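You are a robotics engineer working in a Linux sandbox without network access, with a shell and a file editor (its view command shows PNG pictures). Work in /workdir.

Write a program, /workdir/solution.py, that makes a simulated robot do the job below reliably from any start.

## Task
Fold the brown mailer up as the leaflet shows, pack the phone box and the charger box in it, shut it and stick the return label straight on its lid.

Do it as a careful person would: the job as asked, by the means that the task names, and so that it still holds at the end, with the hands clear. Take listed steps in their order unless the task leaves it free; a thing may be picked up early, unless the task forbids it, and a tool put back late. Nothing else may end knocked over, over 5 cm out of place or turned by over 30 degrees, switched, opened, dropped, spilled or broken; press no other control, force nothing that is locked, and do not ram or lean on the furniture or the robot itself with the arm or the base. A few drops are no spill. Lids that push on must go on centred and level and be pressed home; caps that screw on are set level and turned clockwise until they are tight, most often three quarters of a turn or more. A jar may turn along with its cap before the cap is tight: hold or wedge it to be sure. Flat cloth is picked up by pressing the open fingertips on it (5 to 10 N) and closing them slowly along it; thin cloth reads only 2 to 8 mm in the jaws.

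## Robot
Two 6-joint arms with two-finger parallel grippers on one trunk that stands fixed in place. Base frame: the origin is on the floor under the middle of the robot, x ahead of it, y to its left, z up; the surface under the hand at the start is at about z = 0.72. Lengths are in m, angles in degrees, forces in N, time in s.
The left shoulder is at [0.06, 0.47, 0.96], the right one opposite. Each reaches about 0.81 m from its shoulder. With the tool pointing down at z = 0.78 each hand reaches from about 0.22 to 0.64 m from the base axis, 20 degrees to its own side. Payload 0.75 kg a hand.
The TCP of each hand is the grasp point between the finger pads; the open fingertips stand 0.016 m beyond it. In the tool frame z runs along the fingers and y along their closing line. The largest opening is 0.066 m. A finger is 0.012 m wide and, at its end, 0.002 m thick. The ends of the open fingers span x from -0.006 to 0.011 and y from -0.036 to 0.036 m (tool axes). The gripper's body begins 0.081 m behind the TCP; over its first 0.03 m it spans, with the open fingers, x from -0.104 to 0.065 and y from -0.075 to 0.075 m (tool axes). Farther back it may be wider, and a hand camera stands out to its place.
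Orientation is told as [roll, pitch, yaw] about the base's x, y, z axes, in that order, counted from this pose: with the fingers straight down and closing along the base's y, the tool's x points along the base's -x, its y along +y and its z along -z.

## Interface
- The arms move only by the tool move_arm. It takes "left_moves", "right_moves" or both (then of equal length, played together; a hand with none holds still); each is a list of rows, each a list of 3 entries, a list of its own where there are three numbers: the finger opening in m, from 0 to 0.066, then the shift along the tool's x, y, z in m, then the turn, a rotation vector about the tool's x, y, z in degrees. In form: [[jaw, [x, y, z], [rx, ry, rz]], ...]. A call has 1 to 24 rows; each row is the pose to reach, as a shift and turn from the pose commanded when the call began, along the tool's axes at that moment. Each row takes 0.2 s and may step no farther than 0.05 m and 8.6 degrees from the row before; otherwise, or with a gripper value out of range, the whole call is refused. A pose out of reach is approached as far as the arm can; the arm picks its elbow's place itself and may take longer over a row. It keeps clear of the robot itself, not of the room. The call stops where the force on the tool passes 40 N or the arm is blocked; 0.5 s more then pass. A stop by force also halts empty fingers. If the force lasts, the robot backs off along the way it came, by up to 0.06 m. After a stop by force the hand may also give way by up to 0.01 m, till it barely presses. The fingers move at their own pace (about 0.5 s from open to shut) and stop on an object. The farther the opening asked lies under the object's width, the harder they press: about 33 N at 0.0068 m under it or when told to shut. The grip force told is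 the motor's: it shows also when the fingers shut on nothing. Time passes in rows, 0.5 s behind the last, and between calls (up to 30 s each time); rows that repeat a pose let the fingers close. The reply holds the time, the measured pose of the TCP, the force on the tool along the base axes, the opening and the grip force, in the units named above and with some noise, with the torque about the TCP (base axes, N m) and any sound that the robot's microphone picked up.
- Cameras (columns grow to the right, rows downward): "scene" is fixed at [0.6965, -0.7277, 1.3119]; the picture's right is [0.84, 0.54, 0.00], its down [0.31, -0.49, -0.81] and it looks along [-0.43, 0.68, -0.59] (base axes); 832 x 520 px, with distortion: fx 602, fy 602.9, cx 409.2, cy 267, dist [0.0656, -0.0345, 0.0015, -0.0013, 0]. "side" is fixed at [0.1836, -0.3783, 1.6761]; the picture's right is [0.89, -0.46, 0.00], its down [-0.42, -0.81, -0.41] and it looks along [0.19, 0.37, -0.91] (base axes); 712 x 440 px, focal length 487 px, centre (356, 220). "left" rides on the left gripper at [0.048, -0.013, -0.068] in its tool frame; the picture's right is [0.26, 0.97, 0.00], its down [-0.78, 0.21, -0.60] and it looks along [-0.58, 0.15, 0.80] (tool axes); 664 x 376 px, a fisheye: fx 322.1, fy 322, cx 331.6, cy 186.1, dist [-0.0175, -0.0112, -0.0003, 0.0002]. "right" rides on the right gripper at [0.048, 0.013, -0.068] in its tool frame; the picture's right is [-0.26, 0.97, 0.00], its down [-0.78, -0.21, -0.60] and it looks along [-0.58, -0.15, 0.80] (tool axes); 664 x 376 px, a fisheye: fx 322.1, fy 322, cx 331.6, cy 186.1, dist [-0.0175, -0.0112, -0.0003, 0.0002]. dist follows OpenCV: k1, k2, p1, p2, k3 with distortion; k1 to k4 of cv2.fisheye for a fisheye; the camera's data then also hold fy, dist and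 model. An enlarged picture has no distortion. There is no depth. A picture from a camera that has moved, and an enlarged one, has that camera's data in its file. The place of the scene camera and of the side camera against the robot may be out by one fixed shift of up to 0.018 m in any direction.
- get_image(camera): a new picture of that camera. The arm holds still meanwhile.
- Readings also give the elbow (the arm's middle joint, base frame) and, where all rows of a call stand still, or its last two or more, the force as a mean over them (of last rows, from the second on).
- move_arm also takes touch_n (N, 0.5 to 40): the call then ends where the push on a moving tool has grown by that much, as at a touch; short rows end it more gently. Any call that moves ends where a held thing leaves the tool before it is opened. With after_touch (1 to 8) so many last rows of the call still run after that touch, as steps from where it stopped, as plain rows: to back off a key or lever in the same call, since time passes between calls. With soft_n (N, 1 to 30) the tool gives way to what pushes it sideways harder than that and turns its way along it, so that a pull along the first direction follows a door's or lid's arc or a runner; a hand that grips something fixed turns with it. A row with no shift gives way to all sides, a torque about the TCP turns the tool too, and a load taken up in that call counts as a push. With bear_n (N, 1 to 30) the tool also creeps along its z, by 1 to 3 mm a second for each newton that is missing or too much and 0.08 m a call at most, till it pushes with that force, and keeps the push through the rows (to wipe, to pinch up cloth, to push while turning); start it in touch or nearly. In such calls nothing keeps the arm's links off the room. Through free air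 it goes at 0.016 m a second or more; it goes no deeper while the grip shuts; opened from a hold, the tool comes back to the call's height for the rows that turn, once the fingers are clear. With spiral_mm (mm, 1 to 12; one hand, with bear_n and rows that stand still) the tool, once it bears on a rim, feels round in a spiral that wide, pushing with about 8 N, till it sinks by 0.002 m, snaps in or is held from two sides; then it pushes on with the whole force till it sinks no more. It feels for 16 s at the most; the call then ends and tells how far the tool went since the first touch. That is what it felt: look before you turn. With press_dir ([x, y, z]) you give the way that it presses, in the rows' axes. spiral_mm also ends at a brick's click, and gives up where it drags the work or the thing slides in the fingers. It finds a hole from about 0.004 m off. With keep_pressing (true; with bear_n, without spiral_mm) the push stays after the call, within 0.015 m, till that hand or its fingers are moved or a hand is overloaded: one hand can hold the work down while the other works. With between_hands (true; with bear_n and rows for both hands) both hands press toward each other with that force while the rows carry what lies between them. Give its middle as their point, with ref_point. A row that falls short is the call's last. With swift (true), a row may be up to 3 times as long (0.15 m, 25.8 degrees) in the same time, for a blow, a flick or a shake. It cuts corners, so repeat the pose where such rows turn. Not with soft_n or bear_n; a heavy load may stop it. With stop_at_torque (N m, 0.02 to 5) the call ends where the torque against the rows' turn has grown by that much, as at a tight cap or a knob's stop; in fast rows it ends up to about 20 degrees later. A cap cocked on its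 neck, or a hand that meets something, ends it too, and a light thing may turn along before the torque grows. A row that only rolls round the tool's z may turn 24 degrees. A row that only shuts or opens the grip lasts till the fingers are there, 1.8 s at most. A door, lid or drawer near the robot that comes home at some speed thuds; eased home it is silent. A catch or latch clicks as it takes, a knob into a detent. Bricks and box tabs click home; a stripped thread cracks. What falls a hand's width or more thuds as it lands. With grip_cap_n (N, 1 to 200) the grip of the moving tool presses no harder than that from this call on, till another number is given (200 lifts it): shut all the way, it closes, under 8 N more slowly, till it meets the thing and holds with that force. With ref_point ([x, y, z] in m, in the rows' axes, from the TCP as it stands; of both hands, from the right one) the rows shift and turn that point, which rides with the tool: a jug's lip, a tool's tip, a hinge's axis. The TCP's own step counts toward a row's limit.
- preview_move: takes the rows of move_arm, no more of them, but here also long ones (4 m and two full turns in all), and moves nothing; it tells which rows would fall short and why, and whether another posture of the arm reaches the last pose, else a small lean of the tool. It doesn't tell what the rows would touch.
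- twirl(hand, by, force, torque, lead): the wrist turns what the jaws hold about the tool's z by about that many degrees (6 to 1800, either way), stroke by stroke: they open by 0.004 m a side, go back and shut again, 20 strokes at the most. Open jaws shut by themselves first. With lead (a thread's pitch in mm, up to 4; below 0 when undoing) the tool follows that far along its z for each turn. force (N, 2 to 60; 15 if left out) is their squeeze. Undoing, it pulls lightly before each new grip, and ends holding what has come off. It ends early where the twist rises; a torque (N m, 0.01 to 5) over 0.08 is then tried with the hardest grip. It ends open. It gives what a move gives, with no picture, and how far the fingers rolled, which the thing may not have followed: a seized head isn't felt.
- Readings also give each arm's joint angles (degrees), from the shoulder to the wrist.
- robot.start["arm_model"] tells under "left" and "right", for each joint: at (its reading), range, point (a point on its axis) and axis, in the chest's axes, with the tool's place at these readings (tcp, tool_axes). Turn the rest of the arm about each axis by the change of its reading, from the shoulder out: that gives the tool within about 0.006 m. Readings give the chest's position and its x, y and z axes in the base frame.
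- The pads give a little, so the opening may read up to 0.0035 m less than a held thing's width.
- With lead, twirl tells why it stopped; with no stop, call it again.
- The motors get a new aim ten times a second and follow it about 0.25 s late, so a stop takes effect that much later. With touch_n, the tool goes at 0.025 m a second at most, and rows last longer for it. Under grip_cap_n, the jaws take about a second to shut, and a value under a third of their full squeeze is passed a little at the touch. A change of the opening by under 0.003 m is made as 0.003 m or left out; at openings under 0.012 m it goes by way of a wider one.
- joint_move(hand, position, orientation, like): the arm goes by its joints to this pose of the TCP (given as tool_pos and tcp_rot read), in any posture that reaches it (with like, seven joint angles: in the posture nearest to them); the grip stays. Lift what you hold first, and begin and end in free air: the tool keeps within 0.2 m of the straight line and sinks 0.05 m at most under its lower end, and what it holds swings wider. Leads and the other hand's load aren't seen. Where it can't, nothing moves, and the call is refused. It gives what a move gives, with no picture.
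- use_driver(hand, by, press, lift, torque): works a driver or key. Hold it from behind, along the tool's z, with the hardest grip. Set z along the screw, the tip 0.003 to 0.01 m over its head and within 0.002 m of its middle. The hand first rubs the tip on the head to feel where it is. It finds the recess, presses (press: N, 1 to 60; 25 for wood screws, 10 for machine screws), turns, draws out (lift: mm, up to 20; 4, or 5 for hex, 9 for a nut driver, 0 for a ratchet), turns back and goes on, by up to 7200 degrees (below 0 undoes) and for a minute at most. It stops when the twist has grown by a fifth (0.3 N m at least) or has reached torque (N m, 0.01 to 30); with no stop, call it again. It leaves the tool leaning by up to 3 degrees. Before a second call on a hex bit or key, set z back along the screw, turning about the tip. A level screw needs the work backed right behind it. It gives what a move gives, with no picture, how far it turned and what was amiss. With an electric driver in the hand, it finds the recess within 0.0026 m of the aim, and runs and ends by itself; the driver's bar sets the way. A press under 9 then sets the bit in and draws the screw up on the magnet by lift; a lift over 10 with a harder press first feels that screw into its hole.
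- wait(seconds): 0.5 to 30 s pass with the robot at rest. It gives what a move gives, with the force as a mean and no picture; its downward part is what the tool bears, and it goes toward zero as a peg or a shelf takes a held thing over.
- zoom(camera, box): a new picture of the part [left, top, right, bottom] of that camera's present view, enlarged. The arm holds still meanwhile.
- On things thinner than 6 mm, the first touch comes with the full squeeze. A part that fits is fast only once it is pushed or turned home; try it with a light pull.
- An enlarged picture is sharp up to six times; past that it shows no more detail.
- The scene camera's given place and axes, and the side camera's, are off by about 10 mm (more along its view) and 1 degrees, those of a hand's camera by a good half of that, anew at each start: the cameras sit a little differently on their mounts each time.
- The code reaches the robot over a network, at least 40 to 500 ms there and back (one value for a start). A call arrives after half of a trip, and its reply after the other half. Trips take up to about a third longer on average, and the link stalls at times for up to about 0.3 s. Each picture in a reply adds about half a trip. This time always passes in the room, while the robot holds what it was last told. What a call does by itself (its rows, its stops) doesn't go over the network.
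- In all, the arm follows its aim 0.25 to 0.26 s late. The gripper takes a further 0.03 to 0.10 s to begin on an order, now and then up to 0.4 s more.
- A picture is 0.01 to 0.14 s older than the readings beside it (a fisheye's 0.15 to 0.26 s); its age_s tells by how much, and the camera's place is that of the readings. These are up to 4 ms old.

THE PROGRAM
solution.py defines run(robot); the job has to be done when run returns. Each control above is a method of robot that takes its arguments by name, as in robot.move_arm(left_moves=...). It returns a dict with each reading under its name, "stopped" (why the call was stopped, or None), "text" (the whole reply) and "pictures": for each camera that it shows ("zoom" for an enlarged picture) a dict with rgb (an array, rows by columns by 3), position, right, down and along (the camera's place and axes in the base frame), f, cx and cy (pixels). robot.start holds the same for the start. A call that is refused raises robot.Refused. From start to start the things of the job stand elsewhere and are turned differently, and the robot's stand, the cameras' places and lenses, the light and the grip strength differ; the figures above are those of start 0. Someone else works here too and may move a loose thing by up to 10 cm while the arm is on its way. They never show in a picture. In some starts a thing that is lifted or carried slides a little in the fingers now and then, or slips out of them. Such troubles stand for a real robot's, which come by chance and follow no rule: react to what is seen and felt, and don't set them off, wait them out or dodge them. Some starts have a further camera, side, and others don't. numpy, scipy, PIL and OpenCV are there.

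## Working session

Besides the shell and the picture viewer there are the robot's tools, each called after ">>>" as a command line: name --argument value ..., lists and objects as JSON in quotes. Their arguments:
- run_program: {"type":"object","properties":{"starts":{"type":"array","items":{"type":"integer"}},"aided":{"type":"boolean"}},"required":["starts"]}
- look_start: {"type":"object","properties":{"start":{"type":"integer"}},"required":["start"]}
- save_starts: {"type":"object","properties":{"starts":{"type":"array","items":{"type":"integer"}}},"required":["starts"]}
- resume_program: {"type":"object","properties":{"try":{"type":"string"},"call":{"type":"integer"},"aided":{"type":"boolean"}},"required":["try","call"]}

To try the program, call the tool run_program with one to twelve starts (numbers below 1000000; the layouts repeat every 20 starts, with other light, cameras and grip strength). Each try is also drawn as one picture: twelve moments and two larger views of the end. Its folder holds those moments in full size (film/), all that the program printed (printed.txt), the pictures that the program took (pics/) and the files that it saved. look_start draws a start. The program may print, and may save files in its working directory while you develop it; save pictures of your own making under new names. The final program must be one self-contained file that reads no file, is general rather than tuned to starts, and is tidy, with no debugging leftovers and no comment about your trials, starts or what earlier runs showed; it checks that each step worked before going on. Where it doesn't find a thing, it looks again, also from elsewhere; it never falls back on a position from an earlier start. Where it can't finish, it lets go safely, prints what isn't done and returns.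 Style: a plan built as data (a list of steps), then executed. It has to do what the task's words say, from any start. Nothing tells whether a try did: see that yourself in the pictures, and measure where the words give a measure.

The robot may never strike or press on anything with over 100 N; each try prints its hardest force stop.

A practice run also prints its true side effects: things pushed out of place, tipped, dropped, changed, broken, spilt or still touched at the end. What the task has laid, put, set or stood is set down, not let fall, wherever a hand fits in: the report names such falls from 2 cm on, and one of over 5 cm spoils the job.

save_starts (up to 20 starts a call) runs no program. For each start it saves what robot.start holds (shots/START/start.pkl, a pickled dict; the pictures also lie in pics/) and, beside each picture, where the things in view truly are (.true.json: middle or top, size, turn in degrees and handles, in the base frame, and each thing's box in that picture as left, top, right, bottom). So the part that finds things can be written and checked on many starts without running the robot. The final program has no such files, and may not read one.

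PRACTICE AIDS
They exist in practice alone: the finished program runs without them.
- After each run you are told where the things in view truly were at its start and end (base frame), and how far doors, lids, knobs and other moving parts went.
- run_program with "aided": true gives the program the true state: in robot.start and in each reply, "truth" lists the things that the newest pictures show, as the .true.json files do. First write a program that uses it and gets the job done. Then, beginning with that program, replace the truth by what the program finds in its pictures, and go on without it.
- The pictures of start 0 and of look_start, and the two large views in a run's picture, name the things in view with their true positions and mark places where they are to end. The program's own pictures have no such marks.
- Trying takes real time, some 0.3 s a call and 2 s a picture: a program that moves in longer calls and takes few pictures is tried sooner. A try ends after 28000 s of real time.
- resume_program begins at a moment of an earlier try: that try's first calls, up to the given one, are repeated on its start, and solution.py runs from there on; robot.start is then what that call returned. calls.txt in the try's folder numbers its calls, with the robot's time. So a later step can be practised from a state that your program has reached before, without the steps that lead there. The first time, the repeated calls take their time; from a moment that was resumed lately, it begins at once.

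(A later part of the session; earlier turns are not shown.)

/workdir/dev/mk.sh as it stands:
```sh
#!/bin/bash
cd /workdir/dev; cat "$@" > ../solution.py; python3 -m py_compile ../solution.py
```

>>> resume_program --try "090_start26" --call 507 --aided true

```text
start 26: the program ran to its end; ended at 1003 s after 103 calls; force stops 0; side effects: none; picture: runs/094_start26/film.png
truly, at the start (base frame, m): brown mailer middle [0.268, 0.11, 0.721], turned -76.0 degrees; phone box middle [0.469, 0.361, 0.729], turned -170.0 degrees; brown mailer inside top [0.272, 0.111, 0.723], turned -76.0 degrees; charger box middle [0.34, 0.324, 0.729], turned -48.0 degrees; return label middle [0.443, -0.177, 0.795], turned -80.0 degrees; brown mailer right outer wall middle [0.299, -0.014, 0.721], turned to -0.0 degrees (shut 90.0, open 0.0); brown mailer right wall top middle [0.306, -0.046, 0.721], turned to 0.0 degrees (shut 90.0, open 0.0); brown mailer right front ear middle [0.214, -0.027, 0.721], turned to -0.0 degrees (shut 90.0, open 0.0); brown mailer right inner wall middle [0.314, -0.077, 0.721], turned to 0.0 degrees (shut 90.0, open 0.0); brown mailer right back ear middle [0.379, 0.014, 0.721], turned to 0.0 degrees (shut 90.0, open 0.0); brown mailer front wall middle [0.185, 0.09, 0.721], turned to 0.0 degrees (shut 90.0, open 0.0); brown mailer back wall middle [0.352, 0.131, 0.721], turned to -0.0 degrees (shut 90.0, open 0.0); brown mailer right lid wing middle [0.46, 0.046, 0.721], turned to 0.0 degrees (shut 90.0, open 0.0); brown mailer left inner wall middle [0.222, 0.298, 0.721], turned to 0.0 degrees (shut 90.0, open 0.0); brown mailer left back ear middle [0.321, 0.247, 0.721], turned to 0.0 degrees (shut 90.0, open 0.0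); brown mailer left lid wing middle [0.408, 0.257, 0.721], turned to 0.0 degrees (shut 90.0, open 0.0)
truly, at the end (base frame, m): brown mailer middle [0.349, -0.004, 0.721], turned -102.0 degrees; phone box middle [0.469, 0.361, 0.729], turned -170.0 degrees; brown mailer inside top [0.353, -0.005, 0.723], turned -102.0 degrees; charger box middle [0.344, 0.33, 0.729], turned -39.0 degrees; return label middle [0.442, -0.181, 0.795], turned -78.0 degrees; brown mailer left lid wing middle [0.43, 0.09, 0.836], turned to 0.1 degrees (shut 90.0, open 0.0); brown mailer right lid wing middle [0.386, -0.123, 0.836], turned to 1.0 degrees (shut 90.0, open 0.0); brown mailer right inner wall middle [0.31, -0.193, 0.726], turned to 9.1 degrees (shut 90.0, open 0.0); brown mailer left wall top middle [0.368, 0.089, 0.781], turned to 88.9 degrees (shut 90.0, open 0.0); blue battery cover middle [0.275, -0.31, 0.724], turned -90.0 degrees; silver charging socket middle [0.355, -0.305, 0.722], turned -90.0 degrees; brown mailer right wall top middle [0.316, -0.162, 0.722], turned to -0.5 degrees (shut 90.0, open 0.0); brown mailer left outer wall middle [0.368, 0.092, 0.751], turned to 89.5 degrees (shut 90.0, open 0.0); brown mailer left front ear middle [0.336, 0.095, 0.751], turned to 89.5 degrees (shut 90.0, open 0.0); brown mailer left inner wall middle [0.367, 0.085, 0.752], turned to 90.4 degrees (shut 90.0, open 0.0); brown mailer left back ear middle [0.4, 0.082, 0.751], turned to 89.5 degrees (shut 90.0, open 0.0)
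truly, parts that move: brown mailer right outer wall turns from 90 (shut) to 0 (open) degrees: -0 at the start, -0 to 0.4 on the way, 0.3 at the end; brown mailer right wall top turns from 90 (shut) to 0 (open) degrees: 0 at the start, -0.6 to 0 on the way, -0.5 at the end; brown mailer right front ear turns from 90 (shut) to 0 (open) degrees: -0 at the start, -0 to 86.7 on the way, 86.6 at the end; brown mailer right inner wall turns from 90 (shut) to 0 (open) degrees: 0 at the start, 0 to 9.1 on the way, 9.1 at the end; brown mailer right back ear turns from 90 (shut) to 0 (open) degrees: 0 at the start, 0 to 89.2 on the way, 89.1 at the end; brown mailer front wall turns from 90 (shut) to 0 (open) degrees: 0 at the start, 0 to 88 on the way, 88 at the end; brown mailer back wall turns from 90 (shut) to 0 (open) degrees: -0 at the start, -0 to 87.9 on the way, 87.9 at the end; brown mailer right lid wing turns from 90 (shut) to 0 (open) degrees: 0 at the start, 0 to 1.1 on the way, 1 at the end
DONE @ 611
real 97
```

```bash
cd /workdir; for r in $(ls runs | tail -1); do echo == $r; cat runs/$r/trace.txt | cut -c1-150; done
```

```text
== 094_start26
9 roll the left side over @509
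  plan 17 opt0 [ 0.347 -0.007] -12 tow=None gap 22 margin 13 lee 5 things 4
#0 [-28 168  74] l d[ 1 -3 -1] F[-3  2  2] w15.6/0 
#1 [-28 142  82] l d[ 2 -2 -1] F[-1  1 -3] w15.5/0 outerL=59.1
#2 [-28 118  85] l d[ 2 -2  0] F[-4  3  2] w24.2/0 outerL=75.4 back_earL=86.1
#3 [-28 100  85] l d[-1 -4  3] F[-3  4  1] w35.9/0 outerL=88.5 back_earL=89.2
#4 [-28  88  81] l d[ 0 -6  2] F[-4  4  3] w43.9/0 topL=16.1 innerL=29.9 outerL=90.4
#5 [-28  81  72] l d[ 0 -8  1] F[-3  3  5] w41.2/1 topL=45.2 innerL=31.6
#6 [-28  80  63] l d[ 0 -3 -2] F[ 0 -1  7] w32.2/1 topL=75.6 outerL=85.8 back_earL=91.8
   ! 912 row 3 (left hand): the held thing left the tool
#7 [-28  80  55] l d[-2  0 -4] F[-4  3  3] w20.2/3 topL=78.2 outerL=88.1 innerL=66.7 back_earL=89.1
#8 [-28  79  60] l d[ 0 -4  6] F[-1  0 -2] w27.4/1 topL=55.2 innerL=44.0
#9 [-28  71  59] l d[ 4 -4  9] F[-4  3  3] w38.4/1 innerL=42.0 outerL=82.5
#10 [-28  68  53] l d[ 4 -2  6] F[-4  3  3] w42.4/0 topL=64.1 innerL=48.1
#11 [-28  67  45] l d[ 4 -4  8] F[-3  2  5] w39.6/0 topL=61.5 innerL=57.2 outerL=86.4 back_earL=97.2
#12 [-28  67  34] l d[ 3 -2  5] F[-4  5  3] w32.0/1 topL=78.9 innerL=60.8 back_earL=89.1
#13 [-28  71  23] l d[ 4 -4  8] F[-4  4  3] w30.1/0 innerL=65.8 topL=84.2 outerL=88.2 back=83.8
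#14 [-28  80  21] l d[ 4 -5 14] F[-4 -1  1] w27.5/1 innerL=75.1
#15 [-28  90  23] l d[ 4 -4 13] F[ 3 -1 -2] w8.6/30 topL=69.9 innerL=110.2 outerL=89.9
   ! 953 heard: click, click
#16 [-28  90  18] l d[ 6 -5 10] F[-6  5 15] w9.4/11 innerL=99.5 topL=80.9 back=87.6
#17 [-28  78  94] l d[ 3 -7 10] F[ 0 -1 -2] w36.2/0 
#18 [-28 118 119] l d[ 3 -4 10] F[ 4 -2 -2] w36.2/0 
#19 [-15 195 145] l d[ 1 -5 11] F[-1 -1 -4] w36.2/0 
  979s #20 back_earL=88 outerL=100 topL=-12 innerL=85 | moved [-2 -3] 0  topL!80 outerL!90 innerL!99
  1002s #22 back=89 outerL=90 topL=85 innerL=100 | moved [0 4] 0  innerL!90
DONE @ 611
settles [1.  2.2 0.7]
real 97
```

```bash
cd /workdir; ls; ls src dev; wc -l src/*; cat src/mk.sh
```

```text
__pycache__
dev
geo.py
pics
poses.json
rect.py
runs
shots
solution.py
src
start0
tab.py
top.py
trace.txt
dev:
a1.py
a2.py
a3.py
a4.py
a5.py
a6.py
a7.py
a8.py
base.py
body.py
cal6.pkl
calib.py
calls.py
chk.py
clk.py
d_vision_old.py
dbg.py
dry.py
e1.py
e2.py
e3.py
e4.py
e5.py
e6.py
e7.py
e8.py
e9.py
ed.py
exp.py
fake.py
fk.sh
fr.py
h_job_old.py
hh.py
hh2.py
lay.py
ld.py
lee.py
mk.sh
mkset.py
ml.py
model.py
outl.py
ov.py
p1.py
p2.py
p3.py
p4.py
p5.py
paths.py
q1.py
q2.py
rolls.py
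rolls2.py
set
sheet.py
src_076
src_081
src_090
steps.py
t1.py
t2.py
top.py
tows.py
util.py
v1.py
v2.py
v2.sh
v3.py
v4.py
v5.py
v6.py
x_hold.py
x_reroll.py
x_tow.py
z_aided_old.py

src:
a_math.py
b_arms.py
c_model.py
d_vision.py
e_calib.py
f_strokes.py
g_room.py
h_job.py
mk.sh
z_aided.py
   191 src/a_math.py
   318 src/b_arms.py
    62 src/c_model.py
   326 src/d_vision.py
    37 src/e_calib.py
   455 src/f_strokes.py
   222 src/g_room.py
   492 src/h_job.py
     3 src/mk.sh
   127 src/z_aided.py
  2233 total
#!/bin/bash
# usage: mk.sh "N0=0;RESUME=None;LAST=99;TRIES=2" [extra files]
cd /workdir/src; cfg="$1"; shift; (cat a_math.py b_arms.py c_model.py d_vision.py e_calib.py f_strokes.py g_room.py h_job.py; echo "N0=0;RESUME=None;LAST=99;TRIES=2;$cfg"; cat z_aided.py "$@") > ../solution.py; python3 -m py_compile ../solution.py
```

```bash
cd /workdir/src; cat a_math.py b_arms.py
```

```text
"""Fold the brown mailer, pack both boxes in it, shut it and stick the return label on.

The job is a list of steps (PLAN). A step is carried out by strokes, which are lists of hand
moves in the mailer's frame, and is checked with the hand cameras before the next one begins.
Lengths are in metres in the base frame and in millimetres in the mailer's frame, where u runs
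from the front wall to the lid, v to the left and z up.
"""
import re
from collections import namedtuple
from itertools import product

import cv2
import numpy as np
from scipy.optimize import least_squares
from scipy.spatial import cKDTree

TABLE = 0.72
SIDES = {'left': 1, 'right': -1}
UP = np.array([0., 0., 1.])
DOWN = np.diag([-1., 1., -1.])              # the tool pointing down, closing along y
TIP = np.array([0.0025, 0., 0.016])         # the fingertips in the tool frame
norm, rad, deg = np.linalg.norm, np.radians, np.degrees


class Trouble(Exception):
    """Something went wrong that another attempt may mend."""


# ---------------------------------------------------------------- geometry

def unit(v):
    return np.asarray(v, float) / norm(v)


def rot(vector):
    return cv2.Rodrigues(np.asarray(vector, float))[0]


def rotvec(R):
    w = np.array([R[2, 1] - R[1, 2], R[0, 2] - R[2, 0], R[1, 0] - R[0, 1]]) / 2
    s, c = norm(w), (np.trace(R) - 1) / 2
    if s < 1e-6 and c < 0:
        return cv2.Rodrigues(np.ascontiguousarray(R))[0].ravel()
    return w * (np.arctan2(s, c) / s if s > 1e-9 else 1)


def rx(a):
    c, s = np.cos(a), np.sin(a)
    return np.array([[1, 0, 0], [0, c, -s], [0, s, c]])


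def ry(a):
    c, s = np.cos(a), np.sin(a)
    return np.array([[c, 0, s], [0, 1, 0], [-s, 0, c]])


def rz(a):
    c, s = np.cos(a), np.sin(a)
    return np.array([[c, -s, 0], [s, c, 0], [0, 0, 1]])


def pose(p, R=np.eye(3)):
    T = np.eye(4)
    T[:3, :3], T[:3, 3] = R, p
    return T


def inv(T):
    return pose(-T[:3, :3].T @ T[:3, 3], T[:3, :3].T)


def apply(T, points):
    return np.asarray(points) @ T[:3, :3].T + T[:3, 3]


def twist(x):
    return pose(x[:3], rot(x[3:6]))


def blend(A, B, t):
    turn = rotvec(A[:3, :3].T @ B[:3, :3])
    return pose(A[:3, 3] + t * (B[:3, 3] - A[:3, 3]), A[:3, :3] @ rot(t * turn))


def apart(A, B):
    """Distance and angle (degrees) between two poses."""
    return norm(A[:3, 3] - B[:3, 3]), deg(norm(rotvec(A[:3, :3].T @ B[:3, :3])))


def planar(x, y, yaw, z=TABLE):
    return pose([x, y, z], rz(yaw))


def xy_yaw(T):
    return np.array([T[0, 3], T[1, 3], np.arctan2(T[1, 0] - T[0, 1], T[0, 0] + T[1, 1])])


def at_tip(p, R, offset=TIP):
    """The tool pose that puts the fingertips at p."""
    return pose(np.asarray(p) - R @ offset, R)


def lean(u=0, v=0, spin=0):
    """A hand leaning toward +v, then toward +u. At spin 0 it closes along v, camera toward -u."""
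    return ry(rad(u)) @ rx(-rad(v)) @ rz(rad(spin)) @ DOWN


def tool(wrist, closing):
    """A hand whose wrist lies in one direction and whose fingers close along the other."""
    z = -unit(wrist)
    y = unit(closing - z * (z @ closing))
    return np.c_[np.cross(y, z), y, z]


# ---------------------------------------------------------------- arm kinematics

LIMITS = rad([[-175, 175], [-104, 70], [2, 178], [-175, 175], [-105, 126], [-175, 175]])
UPPER_ARM, FOREARM, WRIST = np.array([0.0596, 0, 0.3]), 0.3, 0.1997
STIFFNESS = np.array([60., 245., 220., 12., 37., 12.])      # N m per radian
FRICTION = rad([0.25, 0.67, 0.45, 0.15, 0.12, 0.3])         # how far each joint trails its aim


def shoulder(side):
    return np.array([0.06, 0.47 * side, 0.96])


def links(side, q):
    """The tool pose, and a point and the axis of each joint."""
    S, R1 = shoulder(side), rz(-side * q[0])
    R2 = R1 @ ry(q[1])
    R3 = R2 @ ry(q[2])
    R4 = R3 @ rz(-side * q[3])
    R = R4 @ ry(q[4]) @ rz(-side * q[5])
    elbow = S + R2 @ UPPER_ARM
    wrist = elbow + R3[:, 2] * FOREARM
    axes = [-side * UP, R1[:, 1], R1[:, 1], -side * R3[:, 2], R4[:, 1], -side * R[:, 2]]
    points = [S, S, elbow, wrist, wrist, wrist]
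    return pose(wrist + R[:, 2] * WRIST, R), np.array(points), np.array(axes)


def fk(side, q):
    return links(side, q)[0]


def jacobian(side, q, offset):
    T, points, axes = links(side, q)
    return np.cross(axes, apply(T, offset) - points).T


def gravity(side, q):
    """The torque of the arm's weight on each joint."""
    T, P, A = links(side, q)
    centres = np.array([(P[1] + P[2]) / 2, (P[2] + P[4]) / 2, apply(T, [0, 0, -0.11])])
    mass = np.array([[1, 1, 1]] * 2 + [[0, 1, 1]] + [[0, 0, 1]] * 3) * [0.8, 0.9, 0.9]
    arm = centres[None] - P[:, None]
    return -9.81 * (mass * (arm[..., 1] * A[:, :1] - arm[..., 0] * A[:, 1:2])).sum(1)


def sag(side, q):
    return rad([0, 0.14, 0.14, 0, 0.1, 0]) * gravity(side, q)


def postures(side, T):
    """Joint angles for a pose, with the wrist bent the usual way and flipped."""
    d = T[:3, 3] - T[:3, 2] * WRIST - shoulder(side)
    azimuth, upper = np.arctan2(d[1], d[0]), norm(UPPER_ARM)
    crook = np.arctan2(UPPER_ARM[0], UPPER_ARM[2])
    bend = np.arccos(np.clip((d @ d - upper ** 2 - FOREARM ** 2) / (2 * upper * FOREARM), -1, 1))
    lift = (np.arctan2(np.hypot(d[0], d[1]), d[2]) - crook
            - np.arctan2(FOREARM * np.sin(bend), upper + FOREARM * np.cos(bend)))
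    M = (rz(azimuth) @ ry(lift + bend + crook)).T @ T[:3, :3]
    return [np.array([-side * azimuth, lift, bend + crook,
                      -side * np.arctan2(s * M[1, 2], s * M[0, 2]),
                      s * np.arccos(np.clip(M[2, 2], -1, 1)),
                      -side * np.arctan2(s * M[2, 1], -s * M[2, 0])]) for s in (1, -1)]


def ik(side, T, near):
    """The joint angles for a pose that lie nearest to the given ones."""
    both = postures(side, T)
    for q in both:
        q[[3, 5]] += 2 * np.pi * np.round((near - q)[[3, 5]] / (2 * np.pi))
    return min(both, key=lambda q: norm(q - near))


def leeway(q):
    """Degrees left before a joint's limit, the stretched elbow or the straight wrist."""
    gaps = deg(np.minimum(q - LIMITS[:, 0], LIMITS[:, 1] - q)) + [0, 0, 0, 7, 0, 5]
    return min(gaps.min(), deg(q[2]) - 22, deg(abs(q[4])) - 5)


# ---------------------------------------------------------------- cameras

def camera_pose(camera):
    u, _, v = np.linalg.svd(np.array([camera['right'], camera['down'], camera['along']]).T)
    return pose(camera['position'], u @ v)


def project(camera, T, points):
    """Pixels of base-frame points, with the camera at pose T."""
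    d, k = (np.asarray(points) - T[:3, 3]) @ T[:3, :3], camera.get('dist')
    if camera.get('model') == 'fisheye':
        r = np.hypot(d[..., 0], d[..., 1]) + 1e-12
        t = np.minimum(np.arctan2(r, d[..., 2]), 1.6)
        gain = t * np.polyval([*k[3::-1], 1], t * t) / r
        x, y = d[..., 0] * gain, d[..., 1] * gain
    else:
        x, y = (d[..., i] / np.maximum(d[..., 2], 1e-4) for i in (0, 1))
        if k is not None:
            r2 = np.minimum(x * x + y * y, 1.5)
            gain = np.polyval([k[4], k[1], k[0], 1], r2)
            x, y = (x * gain + 2 * k[2] * x * y + k[3] * (r2 + 2 * x * x),
                    y * gain + k[2] * (r2 + 2 * y * y) + 2 * k[3] * x * y)
    return np.stack([x * camera['f'] + camera['cx'], y * camera.get('fy', camera['f']) + camera['cy']], -1)


def sample(image, pixels):
    x, y = (np.float32(pixels[..., i]) for i in (0, 1))
    return cv2.remap(image, x, y, cv2.INTER_LINEAR, borderMode=cv2.BORDER_REPLICATE)


# ---------------------------------------------------------------- driving the arms

Aim = namedtuple('Aim', 'pose jaw push')
Row = namedtuple('Row', 'command aim q')


class Arm:
    """One arm: its readings, its calibration and what it was last told."""

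    def __init__(self, name):
        self.name, self.side = name, SIDES[name]
        self.calibration = np.zeros(21)     # camera mount, joint offsets, give under weight, shoulder mount
        self.trailing, self.trim, self.rise, self.contact = np.zeros(6), np.zeros(6), 0, TIP
        self.read = self.q = self.width = self.grip = self.row = None

    def update(self, reply):
        roll, pitch, yaw = rad(reply[self.name + '_tcp_rot'])
        self.read = pose(reply[self.name + '_tool_pos'], rz(yaw) @ ry(pitch) @ rx(roll) @ DOWN)
        self.q = rad(reply[self.name + '_joint angles'])[[0, 1, 3, 4, 5, 6]]
        self.width, self.grip = reply[self.name + '_gripper_width'], reply[self.name + '_grasp_force']

    def error(self, q, calibration=None):
        """What takes a pose as read to the true pose."""
        c = self.calibration if calibration is None else calibration
        offsets, mount = c[6:12].copy(), pose(shoulder(self.side))
        offsets[[1, 2, 4]] += c[12:15] * gravity(self.side, q)[[1, 2, 4]]
        return mount @ twist(c[15:]) @ inv(mount) @ fk(self.side, q + offsets) @ inv(fk(self.side, q))

    def pose(self):
        return self.error(self.q) @ self.read

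    def miss(self):
        """From the fingertips to where they are meant to be."""
        return apply(self.row.aim.pose, self.contact) - apply(self.pose(), self.contact)

    def relax(self):
        self.trim, self.rise = np.zeros(6), 0

    def nudge(self):
        """Lean each joint's command a little harder against its friction, toward the aim."""
        miss = self.row.q - ik(self.side, self.read, self.q)
        miss = np.clip(miss, -0.015, 0.015) * (np.abs(miss) > rad(0.06))
        trailing = np.where(miss * self.trailing < 0, 0.5 * np.sign(miss), self.trailing) + 0.9 * miss / FRICTION
        self.trailing = np.clip(trailing, -1, 1)
        self.trim = self.trim + (trailing - self.trailing) * FRICTION

    def stay(self, jaw):
        """Take the present pose as the commanded one."""
        self.row = Row(self.read, Aim(self.pose(), jaw, np.zeros(3)), self.q)

    def solve(self, T, near):
        """Joint angles for a true pose. At a limit of the wrist, the fingertips still get there."""
        q = ik(self.side, T, near)
        for _ in range(2):
            target = inv(self.error(q)) @ T
            q = ik(self.side, target, q)
        allowed = np.clip(q, LIMITS[:, 0] + 0.02, LIMITS[:, 1] - 0.02)
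        if np.abs(allowed - q)[3:].max() > rad(15) or q[1] > LIMITS[1, 1] + rad(6) or q[2] < rad(12):
            raise Trouble(f'a pose is out of the {self.name} arm\'s reach')
        if (allowed != q)[3:].any():
            q[3:] = allowed[3:]
            for _ in range(3):
                miss = apply(target, self.contact) - apply(fk(self.side, q), self.contact)
                q[:3] += np.linalg.solve(jacobian(self.side, q, self.contact)[:, :3], miss)
        return q

    def plan(self, aim, before):
        """The row for an aim, allowing for the joints' sag, friction and give."""
        q = self.solve(aim.pose, before)
        self.trailing = np.clip(self.trailing + (q - before) / rad(0.15), -1, 1)
        give = jacobian(self.side, q, self.contact).T @ aim.push / STIFFNESS
        return Row(fk(self.side, q - sag(self.side, q) + FRICTION * self.trailing + self.trim + give), aim, q)


def between(a, b, t):
    return Aim(blend(a.pose, b.pose, t), a.jaw + t * (b.jaw - a.jaw), a.push + t * (b.push - a.push))


class Driver:
    """Moves the arms through true poses."""

    def __init__(self, robot):
        self.robot, self.clicks = robot, 0
        self.arms = {side: Arm(name) for name, side in SIDES.items()}
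        self.take(robot.wait(seconds=0.5))
        for arm in self.arms.values():
            arm.stay(arm.width)

    def take(self, reply):
        for arm in self.arms.values():
            arm.update(reply)
        self.clicks += str(reply.get('heard')).count('click')
        return reply

    def move(self, ways, step=30, turn=7, hold=0, **options):
        """Lead each arm through its list of aims, by at most step mm and turn degrees a row."""
        rows = {arm: [arm.row] for arm in ways}
        for aims in zip(*ways.values()):
            legs = [(arm, rows[arm][-1].aim, aim) for arm, aim in zip(ways, aims)]
            count = int(np.ceil(max(max(*np.divide(apart(a.pose, b.pose), (step / 1e3, turn)),
                                        norm(b.push - a.push) / 4, 1) for _, a, b in legs) - 1e-6))
            for arm, a, b in legs:
                for t in np.arange(1, count + 1) / count:
                    rows[arm].append(arm.plan(between(a, b, t), rows[arm][-1].q))
        queue = list(zip(*rows.values()))[1:]
        queue += queue[-1:] * hold
        for _ in range(len(queue) + 4):
            queue = self.send(list(ways), queue, options)
            if not queue:
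                return
        raise Trouble('an arm is kept from its way')

    def send(self, arms, queue, options):
        """Play one call's worth of rows and return those that are left.

        The rows go on after a grip has slid off, or after a jolt to the hand that holds the work down.
        """
        i, last = 0, [arm.row for arm in arms]
        while i < min(len(queue), 24):
            if any(max(np.divide(apart(a.command, b.command), (0.049, 8.4))) > 1 for a, b in zip(last, queue[i])):
                queue.insert(i, [b._replace(command=blend(a.command, b.command, 0.5)) for a, b in zip(last, queue[i])])
            else:
                i, last = i + 1, queue[i]
        moves = {}
        for k, arm in enumerate(arms):
            steps = [(rows[k].aim.jaw, inv(arm.row.command) @ rows[k].command) for rows in queue[:i]]
            moves[arm.name + '_moves'] = [[float(np.clip(jaw, 0, 0.066)), T[:3, 3].tolist(),
                                           deg(rotvec(T[:3, :3])).tolist()] for jaw, T in steps]
        reply = self.take(self.robot.move_arm(**moves, **options))
        stopped = str(reply['stopped'] or '')
        short = re.findall(r'(\w+) hand out of reach.*?row (\d+).*?short by ([\d.]+)', reply['text'])
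        i = min(map(int, [i, *re.findall(r'row (\d+)', stopped)[:1], *(row for _, row, _ in short)]))
        for arm, row in zip(arms, queue[i - 1]):
            arm.row = row
            for _, _, distance in (entry for entry in short if entry[0] == arm.name):
                arm.stay(row.aim.jaw)
                if float(distance) > 0.03:
                    raise Trouble(f'the {arm.name} arm falls short')
        if not stopped:
            return queue[i:]
        holders = [(arm, arm.row.aim) for arm in self.arms.values() if arm not in arms and arm.row.aim.push.any()]
        self.halt()
        for arm, aim in holders:
            self.move({arm: [aim._replace(push=0.85 * aim.push)]})
        if 'held thing' in stopped or any(arm.name in stopped for arm, _ in holders):
            return queue[i - 1:]
        raise Trouble(stopped)

    def halt(self):
        """After a stop both arms stand where they are."""
        for arm in self.arms.values():
            arm.stay(arm.row.aim.jaw)

    @staticmethod
    def attempt(action, *arguments, **options):
        """Tell whether an action ran to its end."""
        try:
            action(*arguments, **options)
        except Trouble:
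            return False
        return True

    def settle(self, arms):
        """Trim the commands until the fingertips are where they are meant to be."""
        for _ in range(6):
            off = [arm for arm in arms if norm(arm.miss()) > 0.0012]
            if not off:
                return
            for arm in off:
                arm.nudge()
            self.move({arm: [arm.row.aim] for arm in off}, hold=1)

    def swing(self, arm, aim, flip=False):
        """Go to an aim by the joints, with the wrist bent the usual way or flipped; if need be, by a detour."""
        arm.relax()
        if abs(aim.jaw - arm.row.aim.jaw) > 0.002:
            self.move({arm: [arm.row.aim._replace(jaw=aim.jaw)]})
        if self.by_joints(arm, aim, flip):
            return
        aside = pose([0, 0.08 * arm.side, 0.07])
        self.move({arm: [arm.row.aim._replace(pose=aside @ arm.row.aim.pose)]})
        detours = [pose((0.36, 0.32 * arm.side, 0.99), R @ DOWN) for R in (np.eye(3), rx(-arm.side * rad(50)))]
        while not self.by_joints(arm, aim._replace(pose=aside @ aim.pose), flip):
            if not detours:
                raise Trouble(f'the {arm.name} arm finds no way to a pose')
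            self.by_joints(arm, aim._replace(pose=detours.pop(0)), False)
        self.move({arm: [aim]})

    def by_joints(self, arm, aim, flip):
        row = arm.plan(aim, postures(arm.side, aim.pose)[flip])
        trailing, M = np.sign(row.q - arm.q), row.command[:3, :3] @ DOWN
        angles = [np.arctan2(M[2, 1], M[2, 2]), -np.arcsin(M[2, 0]), np.arctan2(M[1, 0], M[0, 0])]
        try:
            reply = self.take(self.robot.joint_move(
                hand=arm.name, position=row.command[:3, 3].tolist(), orientation=deg(angles).tolist(),
                like=np.insert(deg(row.q), 2, 0).tolist()))
        except self.robot.Refused:
            return False
        arm.row, arm.trailing = row, trailing
        if reply['stopped']:
            self.halt()
            if 'held thing' not in reply['stopped']:
                raise Trouble(reply['stopped'])
        return not reply['stopped']

    def wait(self, seconds):
        self.take(self.robot.wait(seconds=seconds))

    def photos(self, *arms):
        """Views of these hands' cameras, once the arms have come to rest."""
        self.wait(0.6)
        return [View(self.robot.get_image(camera=arm.name)['pictures'][arm.name], arm) for arm in arms]

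    # The verbs of a stroke.

    def perform(self, stroke, side, frame, goal=None):
        """Play a stroke in a frame. A tow takes that frame to the goal."""
        for who, verb, ways, options in stroke:
            arms = [self.arms[w * side] for w in who]
            if verb == 'tow':
                frame = self.tow(arms, frame, goal, **options)
            else:
                getattr(self, 'do_' + verb)(arms, frame, *ways, **options)

    @staticmethod
    def aim(arm, frame, way):
        arm.contact = way.offset(arm.side)
        push = frame[:3, :3] @ np.multiply(way.push, (1, arm.side, 1))
        return Aim(pose(arm.rise * UP) @ frame @ way.pose(arm.side), way.grip / 1e3, push)

    def tow(self, arms, start, goal, squeeze=0, drag=0, slip=0, **options):
        """Carry the hands along with a frame, pressing toward each other or against a drag. Returns where it ends."""
        ways, rest = {}, {}
        shifts = [blend(start, goal, t) @ inv(start) for t in np.linspace(0, 1 + slip, 7)]
        for arm, other in zip(arms, arms[::-1]):
            aim, tip = arm.row.aim, apply(arm.row.aim.pose, TIP)
            gap, travel = (apply(other.row.aim.pose, TIP) - tip) * (1, 1, 0), apply(shifts[1], tip) - tip
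            push = aim.push + squeeze * gap / (norm(gap) + 1e-9) + drag * travel / (norm(travel) + 0.001)
            ways[arm] = [Aim(D @ aim.pose, aim.jaw, D[:3, :3] @ push) for D in shifts]
            rest[arm] = [ways[arm][-1]._replace(push=aim.push)]
        self.move(ways, hold=1, **options)
        self.move(rest, hold=1)
        return shifts[-1] @ start

    def do_go(self, arms, frame, *ways, **options):
        self.move({arm: [self.aim(arm, frame, way) for way in ways] for arm in arms}, **options)

    def do_turn(self, arms, frame, way, flip):
        for arm in arms:
            self.swing(arm, self.aim(arm, frame, way), flip)

    def do_settle(self, arms, _):
        self.settle(arms)

    def do_relax(self, arms, _):
        for arm in arms:
            arm.relax()

    def do_ground(self, arms, _):
        """Count heights from the surface that the fingertips now bear on."""
        for arm in arms:
            arm.rise = np.clip(arm.rise - arm.miss()[2], -0.004, 0.004)

    def do_dwell(self, _, __, seconds):
        self.wait(seconds)

    def do_feel(self, arms, _, least, most):
        for arm in arms:
            if not least <= arm.width * 1e3 <= most:
                raise Trouble(f'the {arm.name} hand does not hold what it should')

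    def do_arrive(self, arms, _, within):
        for arm in arms:
            if norm(arm.miss()) * 1e3 > within:
                raise Trouble(f'something is in the {arm.name} hand\'s way')

    def do_if(self, arms, frame, test, then):
        if test(self, arms[0]):
            self.perform(then, arms[0].side, frame)

    def do_pinch(self, arms, frame, first, *ways):
        self.do_go(arms, frame, first.but(grip=first.jaw - 5, push=first.push), hold=3, grip_cap_n=7)
        extra = np.clip(arms[0].width * 1e3 - first.jaw, -5, 5)
        ways = [way.but(jaw=way.jaw + extra, grip=way.jaw + extra - 5, push=way.push) for way in ways]
        self.do_go(arms, frame, *ways, turn=8, hold=1)
        self.do_go(arms, frame, ways[-1].but((0, 0, 2)), hold=1)
```

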